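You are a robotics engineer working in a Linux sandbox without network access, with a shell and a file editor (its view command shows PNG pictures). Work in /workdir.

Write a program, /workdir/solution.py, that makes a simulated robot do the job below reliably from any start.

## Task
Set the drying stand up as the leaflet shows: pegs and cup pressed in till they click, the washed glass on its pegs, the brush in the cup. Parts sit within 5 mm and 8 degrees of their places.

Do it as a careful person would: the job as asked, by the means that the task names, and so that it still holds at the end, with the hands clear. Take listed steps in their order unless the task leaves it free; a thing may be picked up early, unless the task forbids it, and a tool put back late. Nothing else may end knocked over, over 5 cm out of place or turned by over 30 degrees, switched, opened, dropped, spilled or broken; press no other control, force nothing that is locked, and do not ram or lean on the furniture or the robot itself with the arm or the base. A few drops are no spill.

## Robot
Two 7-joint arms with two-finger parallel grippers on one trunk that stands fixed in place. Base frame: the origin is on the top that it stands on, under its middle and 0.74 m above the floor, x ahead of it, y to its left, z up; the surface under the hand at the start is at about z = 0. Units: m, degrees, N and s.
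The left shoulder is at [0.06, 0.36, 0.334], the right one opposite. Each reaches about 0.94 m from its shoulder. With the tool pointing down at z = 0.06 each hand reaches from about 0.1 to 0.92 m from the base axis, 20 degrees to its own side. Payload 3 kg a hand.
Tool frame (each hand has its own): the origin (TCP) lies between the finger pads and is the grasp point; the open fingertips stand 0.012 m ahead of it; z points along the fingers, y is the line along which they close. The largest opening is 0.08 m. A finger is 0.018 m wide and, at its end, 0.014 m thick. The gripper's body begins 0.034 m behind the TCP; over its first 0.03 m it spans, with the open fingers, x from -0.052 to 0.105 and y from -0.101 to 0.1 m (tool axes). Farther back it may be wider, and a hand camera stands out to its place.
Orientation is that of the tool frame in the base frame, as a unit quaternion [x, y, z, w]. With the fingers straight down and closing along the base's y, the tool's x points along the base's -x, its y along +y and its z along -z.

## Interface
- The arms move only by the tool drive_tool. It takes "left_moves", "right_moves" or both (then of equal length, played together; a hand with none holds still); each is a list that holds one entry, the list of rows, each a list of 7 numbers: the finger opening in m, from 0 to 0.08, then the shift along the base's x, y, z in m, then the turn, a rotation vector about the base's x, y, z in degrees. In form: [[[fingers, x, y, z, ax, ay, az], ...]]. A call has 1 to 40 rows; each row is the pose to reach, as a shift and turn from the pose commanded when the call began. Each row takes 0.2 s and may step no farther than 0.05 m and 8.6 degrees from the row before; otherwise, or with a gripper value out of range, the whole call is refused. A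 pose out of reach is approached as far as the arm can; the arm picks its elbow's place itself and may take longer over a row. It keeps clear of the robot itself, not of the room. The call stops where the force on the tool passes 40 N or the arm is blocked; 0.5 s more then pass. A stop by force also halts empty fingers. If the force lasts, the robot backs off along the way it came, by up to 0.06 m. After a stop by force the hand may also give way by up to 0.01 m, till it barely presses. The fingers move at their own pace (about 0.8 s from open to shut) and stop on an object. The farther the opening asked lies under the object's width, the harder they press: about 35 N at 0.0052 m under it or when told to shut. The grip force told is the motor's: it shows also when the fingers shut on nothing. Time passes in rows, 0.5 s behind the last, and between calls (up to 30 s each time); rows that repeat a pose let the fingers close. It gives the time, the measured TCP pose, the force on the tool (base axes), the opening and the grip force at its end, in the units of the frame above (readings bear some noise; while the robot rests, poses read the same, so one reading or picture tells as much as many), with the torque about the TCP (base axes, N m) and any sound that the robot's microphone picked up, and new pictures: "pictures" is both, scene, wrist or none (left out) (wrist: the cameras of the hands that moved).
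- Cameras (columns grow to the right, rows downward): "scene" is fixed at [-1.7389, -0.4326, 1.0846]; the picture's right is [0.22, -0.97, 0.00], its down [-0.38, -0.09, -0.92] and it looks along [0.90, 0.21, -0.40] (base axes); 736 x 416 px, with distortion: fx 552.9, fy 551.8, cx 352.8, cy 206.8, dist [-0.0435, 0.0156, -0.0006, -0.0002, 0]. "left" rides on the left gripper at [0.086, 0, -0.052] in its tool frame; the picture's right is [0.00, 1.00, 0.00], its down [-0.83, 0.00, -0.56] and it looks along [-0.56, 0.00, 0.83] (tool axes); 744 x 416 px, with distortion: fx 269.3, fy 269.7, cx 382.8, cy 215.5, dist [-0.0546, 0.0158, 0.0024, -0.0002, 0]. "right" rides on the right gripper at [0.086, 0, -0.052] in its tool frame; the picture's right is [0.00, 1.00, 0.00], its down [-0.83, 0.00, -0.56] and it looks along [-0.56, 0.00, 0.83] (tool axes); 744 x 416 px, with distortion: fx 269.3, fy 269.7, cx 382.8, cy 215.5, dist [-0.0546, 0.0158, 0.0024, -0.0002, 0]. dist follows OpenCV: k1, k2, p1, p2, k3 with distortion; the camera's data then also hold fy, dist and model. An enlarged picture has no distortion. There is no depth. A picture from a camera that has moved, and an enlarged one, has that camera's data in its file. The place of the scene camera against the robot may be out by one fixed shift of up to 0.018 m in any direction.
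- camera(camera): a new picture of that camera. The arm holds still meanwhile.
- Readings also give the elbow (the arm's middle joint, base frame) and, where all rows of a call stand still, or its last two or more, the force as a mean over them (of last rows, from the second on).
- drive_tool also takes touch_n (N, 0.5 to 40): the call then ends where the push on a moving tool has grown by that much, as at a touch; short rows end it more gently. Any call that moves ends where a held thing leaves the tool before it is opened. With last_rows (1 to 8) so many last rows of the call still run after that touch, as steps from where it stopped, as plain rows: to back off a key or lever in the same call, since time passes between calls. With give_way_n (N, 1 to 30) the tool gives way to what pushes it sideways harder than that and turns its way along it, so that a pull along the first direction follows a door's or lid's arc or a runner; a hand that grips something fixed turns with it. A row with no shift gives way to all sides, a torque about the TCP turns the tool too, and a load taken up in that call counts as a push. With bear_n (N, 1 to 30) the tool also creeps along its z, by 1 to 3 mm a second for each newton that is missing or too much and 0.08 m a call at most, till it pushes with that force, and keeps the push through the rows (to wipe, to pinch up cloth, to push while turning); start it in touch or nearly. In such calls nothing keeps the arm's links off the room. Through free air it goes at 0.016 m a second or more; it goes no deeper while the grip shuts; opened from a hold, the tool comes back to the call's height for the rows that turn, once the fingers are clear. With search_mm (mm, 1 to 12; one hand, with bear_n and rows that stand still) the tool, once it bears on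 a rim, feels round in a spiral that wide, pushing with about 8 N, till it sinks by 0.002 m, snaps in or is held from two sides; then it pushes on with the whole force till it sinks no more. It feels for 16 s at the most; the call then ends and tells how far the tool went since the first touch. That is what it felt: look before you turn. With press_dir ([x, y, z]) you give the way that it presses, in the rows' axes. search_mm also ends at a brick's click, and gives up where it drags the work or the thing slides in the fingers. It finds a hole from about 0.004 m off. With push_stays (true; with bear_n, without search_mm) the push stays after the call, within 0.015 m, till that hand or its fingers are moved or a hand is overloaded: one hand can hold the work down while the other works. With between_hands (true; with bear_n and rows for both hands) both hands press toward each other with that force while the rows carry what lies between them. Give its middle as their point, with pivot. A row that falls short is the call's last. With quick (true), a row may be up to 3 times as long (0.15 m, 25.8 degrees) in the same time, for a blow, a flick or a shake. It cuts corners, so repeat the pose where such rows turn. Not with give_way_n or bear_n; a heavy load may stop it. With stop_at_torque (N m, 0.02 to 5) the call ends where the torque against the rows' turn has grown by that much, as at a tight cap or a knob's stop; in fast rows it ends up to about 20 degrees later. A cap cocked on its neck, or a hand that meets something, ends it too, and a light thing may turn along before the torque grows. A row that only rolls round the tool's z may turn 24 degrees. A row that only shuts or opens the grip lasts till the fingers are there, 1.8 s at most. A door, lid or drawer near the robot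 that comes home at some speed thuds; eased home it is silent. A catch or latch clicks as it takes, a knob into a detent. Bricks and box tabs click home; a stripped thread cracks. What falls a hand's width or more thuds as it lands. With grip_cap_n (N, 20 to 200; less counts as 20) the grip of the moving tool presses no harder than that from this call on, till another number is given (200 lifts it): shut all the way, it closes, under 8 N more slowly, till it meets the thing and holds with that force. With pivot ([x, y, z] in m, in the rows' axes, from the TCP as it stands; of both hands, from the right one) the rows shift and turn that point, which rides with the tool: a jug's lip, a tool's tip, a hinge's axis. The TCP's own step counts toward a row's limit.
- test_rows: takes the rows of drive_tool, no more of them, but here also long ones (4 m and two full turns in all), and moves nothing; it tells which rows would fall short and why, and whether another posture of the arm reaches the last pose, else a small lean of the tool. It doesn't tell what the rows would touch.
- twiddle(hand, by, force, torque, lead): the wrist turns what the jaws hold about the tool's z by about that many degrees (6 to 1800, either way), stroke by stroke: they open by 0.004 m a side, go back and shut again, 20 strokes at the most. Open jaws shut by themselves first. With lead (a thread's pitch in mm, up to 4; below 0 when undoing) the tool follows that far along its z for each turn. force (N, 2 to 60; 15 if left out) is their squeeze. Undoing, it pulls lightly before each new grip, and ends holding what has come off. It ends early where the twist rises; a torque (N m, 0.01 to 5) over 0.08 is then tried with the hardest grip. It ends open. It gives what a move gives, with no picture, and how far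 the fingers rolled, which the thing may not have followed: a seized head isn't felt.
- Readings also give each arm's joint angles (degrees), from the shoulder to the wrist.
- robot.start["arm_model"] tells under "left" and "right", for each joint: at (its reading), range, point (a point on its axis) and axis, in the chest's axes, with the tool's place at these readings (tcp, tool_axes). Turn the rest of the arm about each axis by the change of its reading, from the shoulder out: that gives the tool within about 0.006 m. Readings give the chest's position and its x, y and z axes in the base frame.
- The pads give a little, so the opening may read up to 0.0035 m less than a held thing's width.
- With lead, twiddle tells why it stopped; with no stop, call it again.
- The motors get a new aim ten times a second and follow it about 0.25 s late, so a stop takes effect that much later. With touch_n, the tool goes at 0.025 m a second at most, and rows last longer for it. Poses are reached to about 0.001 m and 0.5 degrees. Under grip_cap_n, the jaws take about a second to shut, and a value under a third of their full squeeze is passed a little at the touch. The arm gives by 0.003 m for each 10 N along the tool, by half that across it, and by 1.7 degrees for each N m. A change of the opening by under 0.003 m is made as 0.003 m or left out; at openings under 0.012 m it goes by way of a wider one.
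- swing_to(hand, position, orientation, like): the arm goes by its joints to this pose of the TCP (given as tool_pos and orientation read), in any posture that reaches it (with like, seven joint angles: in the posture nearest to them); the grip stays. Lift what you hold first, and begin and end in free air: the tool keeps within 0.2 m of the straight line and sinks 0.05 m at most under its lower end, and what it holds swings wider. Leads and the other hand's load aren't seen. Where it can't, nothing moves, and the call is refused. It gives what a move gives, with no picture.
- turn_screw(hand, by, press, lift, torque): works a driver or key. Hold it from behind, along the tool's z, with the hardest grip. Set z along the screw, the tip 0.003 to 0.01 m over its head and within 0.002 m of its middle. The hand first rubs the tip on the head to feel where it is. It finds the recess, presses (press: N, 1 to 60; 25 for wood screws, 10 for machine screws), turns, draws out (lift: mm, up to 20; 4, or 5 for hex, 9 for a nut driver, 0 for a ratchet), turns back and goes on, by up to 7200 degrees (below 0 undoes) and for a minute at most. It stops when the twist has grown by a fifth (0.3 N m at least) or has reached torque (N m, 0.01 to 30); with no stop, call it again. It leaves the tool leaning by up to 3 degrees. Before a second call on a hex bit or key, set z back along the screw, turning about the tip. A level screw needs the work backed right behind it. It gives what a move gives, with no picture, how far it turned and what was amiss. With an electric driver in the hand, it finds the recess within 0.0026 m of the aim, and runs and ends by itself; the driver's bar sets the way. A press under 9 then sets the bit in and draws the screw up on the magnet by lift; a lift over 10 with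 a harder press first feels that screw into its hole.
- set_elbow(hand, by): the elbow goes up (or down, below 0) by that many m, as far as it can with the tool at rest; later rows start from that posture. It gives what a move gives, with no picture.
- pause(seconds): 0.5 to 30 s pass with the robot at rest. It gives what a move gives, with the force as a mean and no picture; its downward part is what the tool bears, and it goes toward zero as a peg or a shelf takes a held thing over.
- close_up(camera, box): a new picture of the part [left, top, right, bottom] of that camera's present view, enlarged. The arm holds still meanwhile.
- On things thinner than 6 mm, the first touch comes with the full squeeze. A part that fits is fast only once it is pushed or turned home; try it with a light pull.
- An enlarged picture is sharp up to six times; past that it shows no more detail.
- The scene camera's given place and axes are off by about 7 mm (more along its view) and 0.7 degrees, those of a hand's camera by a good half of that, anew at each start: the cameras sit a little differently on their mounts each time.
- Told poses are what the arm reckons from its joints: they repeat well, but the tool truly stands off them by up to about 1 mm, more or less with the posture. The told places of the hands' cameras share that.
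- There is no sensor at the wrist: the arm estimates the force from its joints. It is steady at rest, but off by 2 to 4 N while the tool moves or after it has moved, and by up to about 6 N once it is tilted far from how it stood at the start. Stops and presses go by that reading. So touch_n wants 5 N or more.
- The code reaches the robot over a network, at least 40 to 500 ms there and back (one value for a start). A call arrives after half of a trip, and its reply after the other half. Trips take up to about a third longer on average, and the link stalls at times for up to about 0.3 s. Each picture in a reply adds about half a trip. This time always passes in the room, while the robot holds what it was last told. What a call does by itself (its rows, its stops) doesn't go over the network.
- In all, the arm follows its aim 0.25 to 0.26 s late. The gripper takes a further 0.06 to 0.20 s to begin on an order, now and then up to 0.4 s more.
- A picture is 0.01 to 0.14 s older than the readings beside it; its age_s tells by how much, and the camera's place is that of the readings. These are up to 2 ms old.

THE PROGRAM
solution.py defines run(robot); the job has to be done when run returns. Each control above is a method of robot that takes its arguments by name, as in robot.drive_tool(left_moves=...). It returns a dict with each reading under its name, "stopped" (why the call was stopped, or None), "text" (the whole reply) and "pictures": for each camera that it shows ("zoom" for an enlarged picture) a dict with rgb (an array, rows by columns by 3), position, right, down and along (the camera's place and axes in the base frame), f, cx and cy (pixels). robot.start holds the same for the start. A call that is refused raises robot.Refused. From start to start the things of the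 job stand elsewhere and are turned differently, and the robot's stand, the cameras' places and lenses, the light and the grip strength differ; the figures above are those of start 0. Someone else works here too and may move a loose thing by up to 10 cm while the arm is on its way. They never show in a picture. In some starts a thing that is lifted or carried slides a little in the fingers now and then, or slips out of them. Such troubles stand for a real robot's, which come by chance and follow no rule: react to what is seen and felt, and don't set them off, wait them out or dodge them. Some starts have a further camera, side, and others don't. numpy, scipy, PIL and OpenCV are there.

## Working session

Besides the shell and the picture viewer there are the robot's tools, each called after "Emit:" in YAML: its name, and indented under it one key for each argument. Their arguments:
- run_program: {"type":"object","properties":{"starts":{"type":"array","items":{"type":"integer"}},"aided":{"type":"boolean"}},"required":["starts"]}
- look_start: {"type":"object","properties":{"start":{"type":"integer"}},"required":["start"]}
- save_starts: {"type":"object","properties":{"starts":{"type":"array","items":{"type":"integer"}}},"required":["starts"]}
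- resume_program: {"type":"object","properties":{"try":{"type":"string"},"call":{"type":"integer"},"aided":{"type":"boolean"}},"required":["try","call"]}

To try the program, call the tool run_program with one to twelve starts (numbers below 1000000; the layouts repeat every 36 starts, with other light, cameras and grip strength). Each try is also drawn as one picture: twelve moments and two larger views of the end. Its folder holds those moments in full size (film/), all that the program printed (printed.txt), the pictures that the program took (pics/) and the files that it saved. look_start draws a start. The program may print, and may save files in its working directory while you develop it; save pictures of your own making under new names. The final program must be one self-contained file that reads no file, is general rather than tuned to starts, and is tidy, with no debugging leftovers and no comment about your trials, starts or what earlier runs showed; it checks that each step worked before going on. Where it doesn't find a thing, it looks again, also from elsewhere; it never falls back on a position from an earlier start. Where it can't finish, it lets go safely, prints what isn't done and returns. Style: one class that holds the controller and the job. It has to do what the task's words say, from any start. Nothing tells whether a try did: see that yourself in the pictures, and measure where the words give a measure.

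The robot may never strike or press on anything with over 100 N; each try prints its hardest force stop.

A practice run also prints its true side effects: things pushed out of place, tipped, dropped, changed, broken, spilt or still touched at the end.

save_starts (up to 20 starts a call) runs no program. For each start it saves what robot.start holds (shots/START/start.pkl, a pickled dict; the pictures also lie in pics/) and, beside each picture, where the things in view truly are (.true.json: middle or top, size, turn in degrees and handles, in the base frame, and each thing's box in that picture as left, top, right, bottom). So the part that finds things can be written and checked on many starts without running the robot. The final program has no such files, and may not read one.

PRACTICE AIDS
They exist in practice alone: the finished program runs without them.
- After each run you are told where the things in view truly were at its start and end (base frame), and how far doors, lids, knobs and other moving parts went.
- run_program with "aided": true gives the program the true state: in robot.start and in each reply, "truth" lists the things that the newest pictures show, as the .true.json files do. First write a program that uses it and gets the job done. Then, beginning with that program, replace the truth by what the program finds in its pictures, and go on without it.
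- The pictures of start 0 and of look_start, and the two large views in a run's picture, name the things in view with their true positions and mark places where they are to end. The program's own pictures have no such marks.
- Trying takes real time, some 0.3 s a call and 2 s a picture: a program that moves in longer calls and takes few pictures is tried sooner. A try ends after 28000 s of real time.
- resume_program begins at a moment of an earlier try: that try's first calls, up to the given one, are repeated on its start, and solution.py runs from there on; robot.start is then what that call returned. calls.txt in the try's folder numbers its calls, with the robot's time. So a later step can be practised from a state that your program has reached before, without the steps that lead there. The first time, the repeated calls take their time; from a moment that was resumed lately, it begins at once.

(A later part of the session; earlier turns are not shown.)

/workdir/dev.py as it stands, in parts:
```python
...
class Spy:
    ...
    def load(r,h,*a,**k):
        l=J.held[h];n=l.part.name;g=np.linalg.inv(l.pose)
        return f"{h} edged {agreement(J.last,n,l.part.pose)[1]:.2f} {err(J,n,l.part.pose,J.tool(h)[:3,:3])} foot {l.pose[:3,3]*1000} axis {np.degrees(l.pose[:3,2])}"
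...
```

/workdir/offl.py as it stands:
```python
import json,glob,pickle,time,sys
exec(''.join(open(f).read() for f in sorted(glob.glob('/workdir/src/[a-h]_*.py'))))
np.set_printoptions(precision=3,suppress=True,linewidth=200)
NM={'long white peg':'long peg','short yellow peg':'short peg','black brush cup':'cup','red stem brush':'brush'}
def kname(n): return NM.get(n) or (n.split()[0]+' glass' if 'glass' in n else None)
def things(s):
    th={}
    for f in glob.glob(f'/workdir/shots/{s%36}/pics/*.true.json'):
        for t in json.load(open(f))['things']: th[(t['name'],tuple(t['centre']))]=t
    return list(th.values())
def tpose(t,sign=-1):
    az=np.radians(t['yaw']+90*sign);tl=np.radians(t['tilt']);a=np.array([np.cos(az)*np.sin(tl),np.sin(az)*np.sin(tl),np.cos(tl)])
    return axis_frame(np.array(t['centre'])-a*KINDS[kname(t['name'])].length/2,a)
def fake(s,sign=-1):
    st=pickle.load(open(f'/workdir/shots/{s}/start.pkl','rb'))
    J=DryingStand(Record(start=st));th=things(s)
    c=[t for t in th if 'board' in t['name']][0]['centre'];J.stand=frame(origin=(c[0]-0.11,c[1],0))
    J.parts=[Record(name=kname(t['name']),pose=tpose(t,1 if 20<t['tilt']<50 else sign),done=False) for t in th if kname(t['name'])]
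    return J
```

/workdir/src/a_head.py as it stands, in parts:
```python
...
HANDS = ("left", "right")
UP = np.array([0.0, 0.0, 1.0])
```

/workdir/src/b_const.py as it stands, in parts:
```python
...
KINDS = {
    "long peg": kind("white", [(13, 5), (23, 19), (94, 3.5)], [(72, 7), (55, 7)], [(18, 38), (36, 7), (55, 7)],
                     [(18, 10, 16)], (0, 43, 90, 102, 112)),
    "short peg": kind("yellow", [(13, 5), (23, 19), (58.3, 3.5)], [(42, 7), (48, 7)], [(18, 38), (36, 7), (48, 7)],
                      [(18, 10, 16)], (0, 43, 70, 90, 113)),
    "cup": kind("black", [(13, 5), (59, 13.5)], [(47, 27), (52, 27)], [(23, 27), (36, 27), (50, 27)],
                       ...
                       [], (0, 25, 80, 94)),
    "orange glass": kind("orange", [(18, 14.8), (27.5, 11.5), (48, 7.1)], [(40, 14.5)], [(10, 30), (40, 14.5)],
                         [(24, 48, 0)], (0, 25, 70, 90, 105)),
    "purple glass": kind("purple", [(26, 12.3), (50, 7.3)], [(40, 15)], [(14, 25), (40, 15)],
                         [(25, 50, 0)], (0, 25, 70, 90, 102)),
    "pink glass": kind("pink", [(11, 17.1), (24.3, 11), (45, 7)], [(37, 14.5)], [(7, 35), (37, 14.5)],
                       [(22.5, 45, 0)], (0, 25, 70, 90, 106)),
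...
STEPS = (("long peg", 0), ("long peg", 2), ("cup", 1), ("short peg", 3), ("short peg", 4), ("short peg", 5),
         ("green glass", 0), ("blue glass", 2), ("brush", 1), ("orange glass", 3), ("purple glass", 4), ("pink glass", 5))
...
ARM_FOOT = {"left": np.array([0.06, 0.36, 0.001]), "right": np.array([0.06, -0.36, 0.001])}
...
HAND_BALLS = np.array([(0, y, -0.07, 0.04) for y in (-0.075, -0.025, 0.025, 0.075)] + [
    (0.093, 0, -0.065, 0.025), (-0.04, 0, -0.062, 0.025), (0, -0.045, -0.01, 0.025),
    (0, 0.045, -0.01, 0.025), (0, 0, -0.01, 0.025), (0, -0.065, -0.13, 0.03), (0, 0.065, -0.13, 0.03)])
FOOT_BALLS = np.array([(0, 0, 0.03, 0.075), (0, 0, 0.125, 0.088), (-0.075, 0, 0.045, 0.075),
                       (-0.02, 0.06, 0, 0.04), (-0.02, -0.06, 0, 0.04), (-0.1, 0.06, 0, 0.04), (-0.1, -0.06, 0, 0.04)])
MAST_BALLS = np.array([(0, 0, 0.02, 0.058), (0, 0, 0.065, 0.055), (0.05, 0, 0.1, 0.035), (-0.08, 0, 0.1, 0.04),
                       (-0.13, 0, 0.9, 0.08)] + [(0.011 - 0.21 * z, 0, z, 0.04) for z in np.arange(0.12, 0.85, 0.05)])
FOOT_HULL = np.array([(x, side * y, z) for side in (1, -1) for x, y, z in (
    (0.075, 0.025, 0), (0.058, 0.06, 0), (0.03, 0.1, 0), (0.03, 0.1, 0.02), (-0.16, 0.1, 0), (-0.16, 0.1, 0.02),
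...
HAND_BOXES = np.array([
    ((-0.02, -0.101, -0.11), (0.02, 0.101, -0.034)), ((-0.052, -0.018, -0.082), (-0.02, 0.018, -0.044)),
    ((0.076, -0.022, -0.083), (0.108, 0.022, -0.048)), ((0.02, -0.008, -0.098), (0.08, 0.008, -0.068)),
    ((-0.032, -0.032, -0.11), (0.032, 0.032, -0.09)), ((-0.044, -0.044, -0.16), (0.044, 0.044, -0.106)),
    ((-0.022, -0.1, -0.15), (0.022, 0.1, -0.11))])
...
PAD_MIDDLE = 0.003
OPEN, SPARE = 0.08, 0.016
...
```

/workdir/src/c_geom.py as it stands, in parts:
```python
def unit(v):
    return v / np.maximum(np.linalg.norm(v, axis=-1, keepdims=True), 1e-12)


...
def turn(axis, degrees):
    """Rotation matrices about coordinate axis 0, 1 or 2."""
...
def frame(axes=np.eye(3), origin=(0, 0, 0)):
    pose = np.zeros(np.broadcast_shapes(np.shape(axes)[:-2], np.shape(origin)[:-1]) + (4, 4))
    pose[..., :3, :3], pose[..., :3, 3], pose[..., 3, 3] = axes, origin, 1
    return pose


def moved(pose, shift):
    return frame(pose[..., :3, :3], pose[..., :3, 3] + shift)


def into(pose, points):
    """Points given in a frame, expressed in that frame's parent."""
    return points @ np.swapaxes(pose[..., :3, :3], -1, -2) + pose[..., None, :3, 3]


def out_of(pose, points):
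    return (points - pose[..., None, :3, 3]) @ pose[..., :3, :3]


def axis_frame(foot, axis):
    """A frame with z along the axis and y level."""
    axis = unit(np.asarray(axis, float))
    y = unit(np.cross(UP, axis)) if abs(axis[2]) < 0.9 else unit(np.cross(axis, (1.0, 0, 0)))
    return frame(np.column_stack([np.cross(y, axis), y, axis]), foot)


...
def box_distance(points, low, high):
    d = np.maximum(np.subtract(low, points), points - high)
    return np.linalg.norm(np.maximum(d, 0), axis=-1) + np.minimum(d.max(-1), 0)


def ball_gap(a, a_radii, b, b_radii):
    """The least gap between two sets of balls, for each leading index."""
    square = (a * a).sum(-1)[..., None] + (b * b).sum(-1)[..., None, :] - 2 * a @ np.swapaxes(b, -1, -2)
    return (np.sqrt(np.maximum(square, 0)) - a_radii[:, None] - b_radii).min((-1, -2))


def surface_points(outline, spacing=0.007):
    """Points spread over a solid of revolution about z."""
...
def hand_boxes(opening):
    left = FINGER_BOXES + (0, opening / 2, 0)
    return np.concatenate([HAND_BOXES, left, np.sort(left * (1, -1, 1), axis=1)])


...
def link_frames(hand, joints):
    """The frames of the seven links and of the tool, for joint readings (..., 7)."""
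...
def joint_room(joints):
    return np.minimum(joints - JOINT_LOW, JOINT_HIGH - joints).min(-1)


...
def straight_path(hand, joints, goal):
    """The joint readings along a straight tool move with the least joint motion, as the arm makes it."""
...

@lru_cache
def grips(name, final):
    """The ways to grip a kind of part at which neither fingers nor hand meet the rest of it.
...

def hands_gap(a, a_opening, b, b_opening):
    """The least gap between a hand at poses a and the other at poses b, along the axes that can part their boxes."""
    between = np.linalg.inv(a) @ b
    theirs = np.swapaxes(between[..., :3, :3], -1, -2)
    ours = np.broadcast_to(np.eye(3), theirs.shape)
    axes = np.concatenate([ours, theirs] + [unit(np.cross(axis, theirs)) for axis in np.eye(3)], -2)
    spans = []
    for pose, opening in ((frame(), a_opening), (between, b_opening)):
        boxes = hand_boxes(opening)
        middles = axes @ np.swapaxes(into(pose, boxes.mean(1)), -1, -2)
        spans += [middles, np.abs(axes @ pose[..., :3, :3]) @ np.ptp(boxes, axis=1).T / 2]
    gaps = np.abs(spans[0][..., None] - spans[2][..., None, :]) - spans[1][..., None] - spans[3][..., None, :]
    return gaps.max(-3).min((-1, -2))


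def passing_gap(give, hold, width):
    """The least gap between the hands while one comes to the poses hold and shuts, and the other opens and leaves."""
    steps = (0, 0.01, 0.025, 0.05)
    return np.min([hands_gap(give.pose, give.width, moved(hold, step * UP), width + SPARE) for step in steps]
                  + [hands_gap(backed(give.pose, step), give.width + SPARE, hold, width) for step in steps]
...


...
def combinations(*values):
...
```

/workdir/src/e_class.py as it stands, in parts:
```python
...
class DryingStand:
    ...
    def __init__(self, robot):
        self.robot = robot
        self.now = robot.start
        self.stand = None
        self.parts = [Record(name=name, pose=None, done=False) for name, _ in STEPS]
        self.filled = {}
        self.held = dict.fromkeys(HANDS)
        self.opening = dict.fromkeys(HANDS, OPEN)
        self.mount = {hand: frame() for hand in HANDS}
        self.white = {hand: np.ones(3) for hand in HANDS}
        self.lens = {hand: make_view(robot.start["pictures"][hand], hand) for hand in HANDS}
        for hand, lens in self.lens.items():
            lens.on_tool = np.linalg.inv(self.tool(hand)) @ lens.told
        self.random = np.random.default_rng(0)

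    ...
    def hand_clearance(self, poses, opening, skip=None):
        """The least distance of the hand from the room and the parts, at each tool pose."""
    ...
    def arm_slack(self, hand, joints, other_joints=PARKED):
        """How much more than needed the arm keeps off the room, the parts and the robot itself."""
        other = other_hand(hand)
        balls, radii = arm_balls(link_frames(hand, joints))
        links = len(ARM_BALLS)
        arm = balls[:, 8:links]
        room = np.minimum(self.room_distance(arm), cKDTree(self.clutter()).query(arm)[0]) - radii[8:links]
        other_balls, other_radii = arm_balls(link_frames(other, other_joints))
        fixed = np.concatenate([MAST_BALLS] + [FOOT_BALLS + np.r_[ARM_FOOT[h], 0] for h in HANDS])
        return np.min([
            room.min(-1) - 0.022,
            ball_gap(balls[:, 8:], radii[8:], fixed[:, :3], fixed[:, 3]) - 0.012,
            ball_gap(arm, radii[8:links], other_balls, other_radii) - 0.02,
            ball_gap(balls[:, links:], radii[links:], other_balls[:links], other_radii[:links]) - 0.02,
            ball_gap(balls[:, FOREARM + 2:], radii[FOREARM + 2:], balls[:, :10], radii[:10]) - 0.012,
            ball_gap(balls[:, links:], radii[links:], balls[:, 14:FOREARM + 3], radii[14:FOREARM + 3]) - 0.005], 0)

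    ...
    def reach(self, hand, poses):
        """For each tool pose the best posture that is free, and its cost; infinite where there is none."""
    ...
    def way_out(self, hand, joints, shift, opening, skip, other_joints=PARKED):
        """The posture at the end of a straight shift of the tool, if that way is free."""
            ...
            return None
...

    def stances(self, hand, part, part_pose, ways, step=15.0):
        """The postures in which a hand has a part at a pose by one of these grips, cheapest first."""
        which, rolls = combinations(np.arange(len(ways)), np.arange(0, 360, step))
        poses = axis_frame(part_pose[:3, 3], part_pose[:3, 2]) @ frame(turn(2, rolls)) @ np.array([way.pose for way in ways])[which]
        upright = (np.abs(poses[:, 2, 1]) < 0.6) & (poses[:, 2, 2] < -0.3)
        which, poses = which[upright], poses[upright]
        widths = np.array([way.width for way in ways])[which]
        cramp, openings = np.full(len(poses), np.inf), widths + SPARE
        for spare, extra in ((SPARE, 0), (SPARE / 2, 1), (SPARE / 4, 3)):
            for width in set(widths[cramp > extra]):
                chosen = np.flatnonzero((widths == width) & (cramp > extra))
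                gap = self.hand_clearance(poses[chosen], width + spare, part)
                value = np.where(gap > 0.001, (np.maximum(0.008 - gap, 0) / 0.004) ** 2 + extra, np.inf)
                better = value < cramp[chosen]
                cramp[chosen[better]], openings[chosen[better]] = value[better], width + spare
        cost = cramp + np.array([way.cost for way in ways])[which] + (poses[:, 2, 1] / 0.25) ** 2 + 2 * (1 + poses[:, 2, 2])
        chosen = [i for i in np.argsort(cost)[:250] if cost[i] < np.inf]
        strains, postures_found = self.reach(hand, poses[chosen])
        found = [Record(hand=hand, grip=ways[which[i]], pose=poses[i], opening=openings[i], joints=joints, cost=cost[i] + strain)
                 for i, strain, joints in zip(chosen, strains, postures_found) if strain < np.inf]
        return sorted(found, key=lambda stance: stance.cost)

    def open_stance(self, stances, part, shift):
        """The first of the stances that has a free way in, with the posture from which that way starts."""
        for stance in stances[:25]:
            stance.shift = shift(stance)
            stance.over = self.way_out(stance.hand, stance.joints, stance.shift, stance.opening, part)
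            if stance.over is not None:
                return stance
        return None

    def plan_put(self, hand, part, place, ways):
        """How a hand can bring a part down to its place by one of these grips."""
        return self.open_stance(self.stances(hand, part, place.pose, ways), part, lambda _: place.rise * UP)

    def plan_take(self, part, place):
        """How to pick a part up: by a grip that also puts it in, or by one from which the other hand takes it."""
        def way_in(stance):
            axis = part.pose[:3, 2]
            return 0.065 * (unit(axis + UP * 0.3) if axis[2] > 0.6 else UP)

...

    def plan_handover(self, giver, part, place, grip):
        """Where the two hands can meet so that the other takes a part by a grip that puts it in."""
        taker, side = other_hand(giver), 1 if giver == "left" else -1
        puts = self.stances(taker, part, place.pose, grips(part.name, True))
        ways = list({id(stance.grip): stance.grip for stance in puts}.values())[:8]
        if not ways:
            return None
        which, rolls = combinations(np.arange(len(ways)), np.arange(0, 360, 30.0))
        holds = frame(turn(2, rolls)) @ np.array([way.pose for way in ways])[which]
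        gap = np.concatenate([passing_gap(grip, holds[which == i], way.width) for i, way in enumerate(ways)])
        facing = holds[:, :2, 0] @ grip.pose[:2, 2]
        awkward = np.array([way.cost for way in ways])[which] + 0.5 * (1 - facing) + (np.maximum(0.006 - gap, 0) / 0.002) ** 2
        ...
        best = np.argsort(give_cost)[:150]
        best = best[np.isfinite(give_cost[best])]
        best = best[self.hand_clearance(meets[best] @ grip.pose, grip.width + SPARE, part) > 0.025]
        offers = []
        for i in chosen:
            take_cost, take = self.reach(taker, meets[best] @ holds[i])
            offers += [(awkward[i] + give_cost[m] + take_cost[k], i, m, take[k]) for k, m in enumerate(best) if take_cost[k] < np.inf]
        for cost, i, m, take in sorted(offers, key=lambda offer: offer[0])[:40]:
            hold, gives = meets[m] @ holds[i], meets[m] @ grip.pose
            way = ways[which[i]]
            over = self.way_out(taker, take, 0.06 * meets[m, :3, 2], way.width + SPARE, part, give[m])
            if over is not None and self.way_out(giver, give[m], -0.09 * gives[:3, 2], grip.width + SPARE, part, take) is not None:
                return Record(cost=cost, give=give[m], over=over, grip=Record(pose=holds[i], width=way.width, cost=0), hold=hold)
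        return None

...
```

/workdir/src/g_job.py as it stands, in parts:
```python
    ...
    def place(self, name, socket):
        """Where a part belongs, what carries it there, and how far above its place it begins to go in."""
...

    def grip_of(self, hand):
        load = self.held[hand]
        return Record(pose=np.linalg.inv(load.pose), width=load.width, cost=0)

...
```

```bash
cd /workdir; python3 - <<'E'
s=open('src/c_geom.py').read()
a=s.index('@lru_cache\ndef grips');b=s.index('def hands_gap')
s=s[:a]+'''def make_grip(pose, width, cost=0.0, skew=0, span=None):
    """A grip: the tool's pose in the part's frame, and the part's width between the pads.

    A skewed grip comes in turned about the fingers' length and has to span more; the pads turn the part as they shut.
    """
    return Record(pose=pose, width=width, cost=cost, skew=skew, span=span or width)


def hand_gaps(points, pose, opening):
    """How far each point is from the hand's body and from its fingers."""
    boxes = hand_boxes(opening)
    gaps = box_distance(out_of(pose, points)[:, None], boxes[:, 0], boxes[:, 1])
    return gaps[:, :len(HAND_BOXES)].min(1), gaps[:, len(HAND_BOXES):].min(1)


def cross_grips(name, places, leans, depths):
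    """The grips across a kind of part at which neither fingers nor hand meet the rest of it, with their leans."""
    points = surface_points(KINDS[name].outline, 0.003)
    for rank, (height, width) in enumerate(places):
        wider = np.hypot(points[:, 0], points[:, 1]) > width / 2 + 0.0003
        for lean, depth in zip(*combinations(leans, depths)):
            axes = turn(1, lean + 180)
            pose = frame(axes, height * UP - (PAD_MIDDLE - depth) * axes[:, 2])
            body, fingers = hand_gaps(points, pose, width)
            if body.min() > 0.004 and fingers[wider].min(initial=1) > 0.0015:
                yield lean, make_grip(pose, width, (depth / 0.004) ** 2 + 0.7 * rank)


@lru_cache
def putting_grips(name):
    """The grips from above, by which a part can be put in."""
    return [make_grip(grip.pose, grip.width, grip.cost + (lean / 30) ** 2)
            for lean, grip in cross_grips(name, KINDS[name].holds, range(-60, 61, 15), [0.0])]


@lru_cache
def square_grips(name):
    """All grips that come in square to a part: across it, or lengthwise."""
    shape = KINDS[name]
    found = [make_grip(grip.pose, grip.width, grip.cost + min(((abs(lean) - 90) / 50) ** 2, 1) + (lean > 0))
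             for lean, grip in cross_grips(name, shape.takes, range(-180, 180, 15), (0, 0.004, -0.003, -0.0055))]
    return found + [make_grip(frame(turn(1, -90) @ turn(2, flip), (PAD_MIDDLE + aside, 0, height)), width, 2.5)
                    for height, width, aside in shape.pinches for flip in (90, -90)]


@lru_cache
def passing_grips(name):
    """The grips that leave the other hand room to take the part over."""
    rolls = frame(turn(2, np.arange(0, 360, 90)))
    return [grip for grip in square_grips(name) if any(
        passing_gap(grip, rolls @ way.pose, way.width).max() > 0.003 for way in putting_grips(name))]


@lru_cache
def lifting_grips(name):
    """The grips that serve at least for moving a part elsewhere, skewed ones included."""
    points = surface_points(KINDS[name].outline, 0.003)
    found = list(square_grips(name))
    for grip in square_grips(name):
        for skew in (-40, -20, 20, 40) if abs(grip.pose[2, 2]) < 0.55 else ():
            spans = (span for span in np.arange(grip.width, OPEN - 0.006, 0.004)
                     if np.min(hand_gaps(points, grip.pose @ frame(turn(2, skew)), span)) > 0)
            if span := next(spans, None):
                found.append(make_grip(grip.pose, grip.width, grip.cost + abs(skew) / 10, skew, span))
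    return found


'''+s[b:]
open('src/c_geom.py','w').write(s)

s=open('src/e_class.py').read()
a=s.index('    def stances(');b=s.index('    def plan_handover')
s=s[:a]+'''    def stances(self, hand, part, part_pose, ways, step=15.0):
        """The postures in which a hand has a part at a pose by one of these grips, cheapest first."""
        which, rolls = combinations(np.arange(len(ways), dtype=int), np.arange(0, 360, step))
        entries = np.array([way.pose @ frame(turn(2, way.skew)) for way in ways]).reshape(-1, 4, 4)
        poses = axis_frame(part_pose[:3, 3], part_pose[:3, 2]) @ frame(turn(2, rolls)) @ entries[which]
        usable = (np.abs(poses[:, 2, 1]) < 0.6) & (poses[:, 2, 2] < -0.3)
        usable[usable] = ball_gap(into(poses[usable], HAND_BALLS[:, :3]), HAND_BALLS[:, 3], FIXED_BALLS[:, :3], FIXED_BALLS[:, 3]) > 0.012
        for failed in self.failed[hand]:
            usable &= np.abs(poses - failed)[:, :3].max(1) @ (1, 1, 1, 15) > 0.6
        which, poses = which[usable], poses[usable]
        spans = np.array([way.span for way in ways])[which]
        cramp, openings = np.full(len(poses), np.inf), spans + SPARE
        for spare, extra in ((SPARE, 0), (SPARE / 2, 1), (SPARE / 4, 3)):
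            for span in set(spans[(cramp > extra) & (spans + spare <= OPEN)]):
                chosen = np.flatnonzero((spans == span) & (cramp > extra))
                gap = self.hand_clearance(poses[chosen], span + spare, part)
                value = np.where(gap > 0.001, (np.maximum(0.008 - gap, 0) / 0.004) ** 2 + extra, np.inf)
                better = value < cramp[chosen]
                cramp[chosen[better]], openings[chosen[better]] = value[better], span + spare
        cost = cramp + np.array([way.cost for way in ways])[which] + (poses[:, 2, 1] / 0.25) ** 2 + 2 * (1 + poses[:, 2, 2])
        order, found = np.argsort(cost)[:min(np.isfinite(cost).sum(), 1200)], []
        for first in range(0, len(order), 120):
            chosen = order[first:first + 120]
            found += [Record(hand=hand, grip=ways[which[i]], pose=poses[i], opening=openings[i], joints=joints, cost=cost[i] + strain)
                      for i, strain, joints in zip(chosen, *self.reach(hand, poses[chosen])) if strain < np.inf]
            if len(found) > 30:
                break
        return sorted(found, key=lambda stance: stance.cost)

    def open_stance(self, stances, part, shifts):
        """The first of the stances that has a free way in, with that way and the posture from which it starts."""
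        for stance in stances[:25]:
            for stance.shift in shifts(stance):
                stance.over = self.way_out(stance.hand, stance.joints, stance.shift, stance.opening, part)
                if stance.over is not None:
                    return stance
        return None

    def ways_in(self, stance):
        """Where a hand may come from to a part that rests: from above, along its fingers, or between the two."""
        return [0.065 * unit(UP * (1 - share) - stance.pose[:3, 2] * share) for share in (0, 0.5, 1)]

    def plan_put(self, hand, part, place, ways):
        """How a hand can bring a part down to its place by one of these grips."""
        return self.open_stance(self.stances(hand, part, place.pose, ways), part, lambda _: [place.rise * UP])

    def plan_take(self, part, place):
        """How to pick a part up: by a grip that also puts it in, or by one from which the other hand takes it."""
        offers = []
        for hand in HANDS:
            for final, ways, step in ((True, putting_grips(part.name), 15), (False, passing_grips(part.name), 7.5)):
                stances = self.stances(hand, part, part.pose, ways, step)
                offers += [(stance.cost + 2.5 * (not final), final, stance) for stance in stances[:12]]
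        refused = []
        for cost, final, stance in sorted(offers, key=lambda offer: offer[0]):
            key = stance.hand, id(stance.grip)
            if key not in refused and len(refused) < 10 and self.open_stance([stance], part, self.ways_in):
                if (self.plan_put(stance.hand, part, place, [stance.grip]) if final
                        else self.plan_handover(stance.hand, part, place, stance.grip)):
                    stance.cost, stance.final = cost, final
                    return stance
                refused.append(key)
        return None

    def plan_lift(self, part):
        """How to pick a part up by any grip at all."""
        stances = [stance for hand in HANDS for stance in self.stances(hand, part, part.pose, lifting_grips(part.name), 10)]
        return self.open_stance(sorted(stances, key=lambda stance: stance.cost), part, self.ways_in)

'''+s[b:]
s=s.replace("grips(part.name, True))","putting_grips(part.name))")
s=s.replace("grip=Record(pose=holds[i], width=way.width, cost=0), hold=hold)","grip=make_grip(holds[i], way.width))")
s=s.replace("            hold, gives = meets[m] @ holds[i], meets[m] @ grip.pose\n            way = ways[which[i]]\n","            way, gives = ways[which[i]], meets[m] @ grip.pose\n")
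s=s.replace("        fixed = np.concatenate([MAST_BALLS] + [FOOT_BALLS + np.r_[ARM_FOOT[h], 0] for h in HANDS])\n","").replace("fixed[:, :3], fixed[:, 3]","FIXED_BALLS[:, :3], FIXED_BALLS[:, 3]")
s=s.replace("        self.filled = {}\n","        self.filled = {}\n        self.failed = {hand: [] for hand in HANDS}\n")
open('src/e_class.py','w').write(s)
s=open('src/b_const.py').read()
s=s.replace("FOOT_HULL =","FIXED_BALLS = np.concatenate([MAST_BALLS] + [FOOT_BALLS + np.r_[foot, 0] for foot in ARM_FOOT.values()])\nFOOT_HULL =")
s=s.replace("[(10, 30), (40, 14.5)]","[(10, 30), (42, 14.5)]").replace("[(14, 25), (40, 15)]","[(14, 25), (42, 15)]").replace("[(7, 35), (37, 14.5)]","[(7, 35), (39, 14.5)]")
open('src/b_const.py','w').write(s)
s=open('src/g_job.py').read()
s=s.replace("Record(pose=np.linalg.inv(load.pose), width=load.width, cost=0)","make_grip(np.linalg.inv(load.pose), load.width)")
open('src/g_job.py','w').write(s)
E
cat > t_plan.py <<'E'
from offl import *
def desc(st):
    g=st.grip;lean=round((np.degrees(np.arctan2(-g.pose[0,2],-g.pose[2,2]))))
    return f"{st.hand[0]}{'P' if abs(g.pose[2,1])>0.9 else ''}{'D' if getattr(st,'final',0) else ''} w{g.width*1000:.0f} h{g.pose[2,3]*1000:.0f} l{lean} s{g.skew} o{(st.opening-g.span)*1000:.0f}:{st.cost:.1f}"
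if __name__=='__main__':
  for arg in sys.argv[1:]:
    s,_,only=arg.partition(':');s=int(s)
    J=fake(s);out=[];t0=time.time()
    for n,k in STEPS:
        pl=J.place(n,k);P=[p for p in J.parts if p.name==n and not p.done]
        if not P: J.filled[k]=Record(name=n,pose=pl.pose,done=True);J.parts.append(J.filled[k]);continue
        p=P[0]
        if not only or n[:3] in only:
          ok=[x for x in [(J.plan_take(p,pl),p) for p in P] if x[0]]
          if ok:
            st,p=min(ok,key=lambda x:x[0].cost)
            if st.cost>8: out.append(f"{n[:3]} {desc(st)};")
          else:
            st=J.plan_lift(p);out.append(f'{n[:3]}@{p.pose[:3,3]} '+('LIFT '+desc(st) if st else 'NONE')+';')
        p.done=True;p.pose=pl.pose;J.filled[k]=p
    print(s,round(time.time()-t0),' '.join(out),flush=True)
E
export OPENBLAS_NUM_THREADS=1; (python3 t_plan.py 0:cup 1:pur 3:sho,cup,blu 9:sho 11:sho 13:sho 14:sho 18:sho 19:sho 20:sho,ora 23:sho > tmp/plan0.txt 2>&1 &) ; python3 t_plan.py 24:pin 26:sho,pin 27:sho,cup 29:pin 30:sho,blu 31:sho 32:sho 33:sho 34:sho 35:sho > tmp/plan1.txt 2>&1; sleep 20; sort -n tmp/plan0.txt tmp/plan1.txt
```

```text
0 8 cup@[0.123 0.241 0.013] NONE;
1 3 pur@[ 0.136 -0.22   0.012] LIFT l w15 h42 l-90 s0 o16:4.2;
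3 15 cup rP w59 h30 l90 s0 o16:10.1; sho r w38 h20 l-75 s0 o8:8.3; sho@[ 0.421 -0.039  0.03 ] LIFT rP w10 h18 l90 s0 o16:2.9; blu rD w22 h58 l60 s0 o8:9.7;
9 3 sho@[0.22  0.316 0.03 ] LIFT rP w10 h18 l90 s0 o16:3.2;
11 5 sho l w38 h22 l-60 s0 o4:15.1;
13 7 
14 4 sho@[0.224 0.352 0.019] LIFT lP w10 h18 l90 s0 o16:3.8;
18 5 
19 3 sho@[0.21  0.368 0.03 ] LIFT rP w10 h18 l90 s0 o16:3.6;
20 8 sho r w38 h22 l-60 s0 o16:8.6; ora@[ 0.209 -0.385  0.011] LIFT l w14 h45 l-30 s0 o16:3.3;
23 7 sho@[0.472 0.148 0.03 ] LIFT lP w10 h18 l90 s0 o16:2.8;
24 1 pin r w35 h9 l-75 s0 o16:10.2;
26 11 pin@[ 0.091 -0.217  0.019] LIFT l w35 h9 l-75 s-20 o16:5.9;
27 10 sho r w38 h22 l-60 s0 o4:14.8;
29 1 pin@[ 0.21  -0.435  0.012] LIFT r w14 h40 l60 s0 o16:3.2;
30 11 sho r w38 h13 l150 s0 o16:8.4; blu@[ 0.118 -0.221  0.016] LIFT l w22 h38 l-75 s-20 o16:7.9;
31 4 
32 7 
33 5 
34 7 
35 7 sho r w38 h12 l135 s0 o16:11.3;
```

```bash
cd /workdir; cat > t_dbg.py <<'E'
from t_plan import *
J=fake(0);p=[p for p in J.parts if p.name=='cup'][0]
for q in J.parts:
    if q.name=='long peg': q.pose=J.place('long peg',0).pose;q.done=True
def show():
  for h in HANDS:
    R=J.reach;N=[]
    def spy(h,poses): N.append(len(poses));return R(h,poses)
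    J.reach=spy;st=J.stances(h,p,p.pose,lifting_grips('cup'),7.5);J.reach=R
    print(h,sum(N),len(st),[desc(s) for s in st[:4]])
    for s in st[:3]:
        for sh in J.ways_in(s):
            path=straight_path(h,s.joints,moved(s.pose,sh))
            print('  ',s.joints.round(),sh,path is not None and (joint_room(path).min().round(),J.arm_slack(h,path).min().round(4),J.hand_clearance(link_frames(h,path)[:,7],s.opening,p).min().round(4)))
show()
J.parts=[q for q in J.parts if q.name!='short peg'];print('no short pegs');show()
E
python3 t_dbg.py
```

```text
left 12 12 ['l w27 h50 l90 s0 o16:10.2', 'l w27 h36 l90 s0 o16:10.6', 'l w27 h36 l90 s-20 o16:11.8', 'l w27 h50 l90 s-20 o16:12.0']
   [  88.   18.  -26.  163. -150.   -0.  -37.] [0.    0.    0.065] (np.float64(2.0), np.float64(-0.0103), np.float64(0.0013))
   [  88.   18.  -26.  163. -150.   -0.  -37.] [-0.004 -0.001  0.065] (np.float64(3.0), np.float64(-0.0098), np.float64(0.0013))
   [  88.   18.  -26.  163. -150.   -0.  -37.] [-0.008 -0.003  0.064] (np.float64(3.0), np.float64(-0.009), np.float64(0.0013))
   [  86.   17.  -24.  165. -151.    1.  -37.] [0.    0.    0.065] (np.float64(2.0), np.float64(-0.0275), np.float64(0.0013))
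   [  86.   17.  -24.  165. -151.    1.  -37.] [-0.004 -0.001  0.065] (np.float64(3.0), np.float64(-0.027), np.float64(0.0013))
   [  86.   17.  -24.  165. -151.    1.  -37.] [-0.008 -0.003  0.064] (np.float64(4.0), np.float64(-0.0262), np.float64(0.0013))
   [  88.   17.  -25.  165. -154.    1.  -13.] [0.    0.    0.065] (np.float64(-2.0), np.float64(-0.0272), np.float64(0.0021))
   [  88.   17.  -25.  165. -154.    1.  -13.] [-0.004 -0.001  0.065] (np.float64(-1.0), np.float64(-0.0267), np.float64(0.0021))
   [  88.   17.  -25.  165. -154.    1.  -13.] [-0.008 -0.003  0.064] (np.float64(-0.0), np.float64(-0.0258), np.float64(0.0021))
right 12 5 ['r w27 h50 l90 s0 o16:9.9', 'r w27 h50 l90 s0 o8:11.2', 'r w27 h50 l90 s-20 o16:11.7', 'r w27 h50 l-90 s-40 o16:13.0']
   [ 67.  35.  13. 123. -37.  23.   3.] [0.    0.    0.065] (np.float64(48.0), np.float64(-0.0187), np.float64(0.0013))
   [ 67.  35.  13. 123. -37.  23.   3.] [-0.004 -0.001  0.065] (np.float64(48.0), np.float64(-0.0191), np.float64(0.0013))
   [ 67.  35.  13. 123. -37.  23.   3.] [-0.008 -0.003  0.064] (np.float64(47.0), np.float64(-0.0193), np.float64(0.0013))
   [ 69.  35.  12. 123. -54.  25.  19.] [0.    0.    0.065] (np.float64(48.0), np.float64(-0.0172), np.float64(0.0015))
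   [ 69.  35.  12. 123. -54.  25.  19.] [-0.008 -0.003  0.064] (np.float64(47.0), np.float64(-0.0154), np.float64(0.0015))
   [ 69.  35.  12. 123. -54.  25.  19.] [-0.016 -0.005  0.063] (np.float64(46.0), np.float64(-0.0129), np.float64(0.0015))
   [ 61.  36.  18. 122. -43.  25. -13.] [0.    0.    0.065] (np.float64(49.0), np.float64(-0.0187), np.float64(0.0016))
   [ 61.  36.  18. 122. -43.  25. -13.] [-0.004 -0.001  0.065] (np.float64(48.0), np.float64(-0.0191), np.float64(0.0016))
   [ 61.  36.  18. 122. -43.  25. -13.] [-0.008 -0.003  0.064] (np.float64(48.0), np.float64(-0.0193), np.float64(0.0016))
no short pegs
left 15 15 ['l w27 h50 l90 s0 o16:10.2', 'l w27 h36 l90 s0 o16:10.6', 'l w27 h36 l90 s-20 o16:11.8', 'l w27 h50 l90 s-20 o16:12.0']
   [  88.   18.  -26.  163. -150.   -0.  -37.] [0.    0.    0.065] (np.float64(2.0), np.float64(-0.0103), np.float64(0.0013))
   [  88.   18.  -26.  163. -150.   -0.  -37.] [-0.004 -0.001  0.065] (np.float64(3.0), np.float64(-0.0098), np.float64(0.0013))
   [  88.   18.  -26.  163. -150.   -0.  -37.] [-0.008 -0.003  0.064] (np.float64(3.0), np.float64(-0.009), np.float64(0.0013))
   [  86.   17.  -24.  165. -151.    1.  -37.] [0.    0.    0.065] (np.float64(2.0), np.float64(-0.0275), np.float64(0.0013))
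   [  86.   17.  -24.  165. -151.    1.  -37.] [-0.004 -0.001  0.065] (np.float64(3.0), np.float64(-0.027), np.float64(0.0013))
   [  86.   17.  -24.  165. -151.    1.  -37.] [-0.008 -0.003  0.064] (np.float64(4.0), np.float64(-0.0262), np.float64(0.0013))
   [  88.   17.  -25.  165. -154.    1.  -13.] [0.    0.    0.065] (np.float64(-2.0), np.float64(-0.0272), np.float64(0.0021))
   [  88.   17.  -25.  165. -154.    1.  -13.] [-0.004 -0.001  0.065] (np.float64(-1.0), np.float64(-0.0267), np.float64(0.0021))
   [  88.   17.  -25.  165. -154.    1.  -13.] [-0.008 -0.003  0.064] (np.float64(-0.0), np.float64(-0.0258), np.float64(0.0021))
right 15 8 ['r w27 h50 l90 s0 o16:9.9', 'r w27 h50 l90 s0 o8:11.2', 'r w27 h50 l90 s-20 o16:11.7', 'r w27 h50 l90 s20 o16:11.9']
   [ 67.  35.  13. 123. -37.  23.   3.] [0.    0.    0.065] (np.float64(48.0), np.float64(-0.0187), np.float64(0.0013))
   [ 67.  35.  13. 123. -37.  23.   3.] [-0.004 -0.001  0.065] (np.float64(48.0), np.float64(-0.0191), np.float64(0.0013))
   [ 67.  35.  13. 123. -37.  23.   3.] [-0.008 -0.003  0.064] (np.float64(47.0), np.float64(-0.0193), np.float64(0.0013))
   [ 69.  35.  12. 123. -54.  25.  19.] [0.    0.    0.065] (np.float64(48.0), np.float64(-0.0172), np.float64(0.0015))
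   [ 69.  35.  12. 123. -54.  25.  19.] [-0.008 -0.003  0.064] (np.float64(47.0), np.float64(-0.0154), np.float64(0.0015))
   [ 69.  35.  12. 123. -54.  25.  19.] [-0.016 -0.005  0.063] (np.float64(46.0), np.float64(-0.0129), np.float64(0.0015))
   [ 61.  36.  18. 122. -43.  25. -13.] [0.    0.    0.065] (np.float64(49.0), np.float64(-0.0187), np.float64(0.0016))
   [ 61.  36.  18. 122. -43.  25. -13.] [-0.004 -0.001  0.065] (np.float64(48.0), np.float64(-0.0191), np.float64(0.0016))
   [ 61.  36.  18. 122. -43.  25. -13.] [-0.008 -0.003  0.064] (np.float64(48.0), np.float64(-0.0193), np.float64(0.0016))
```

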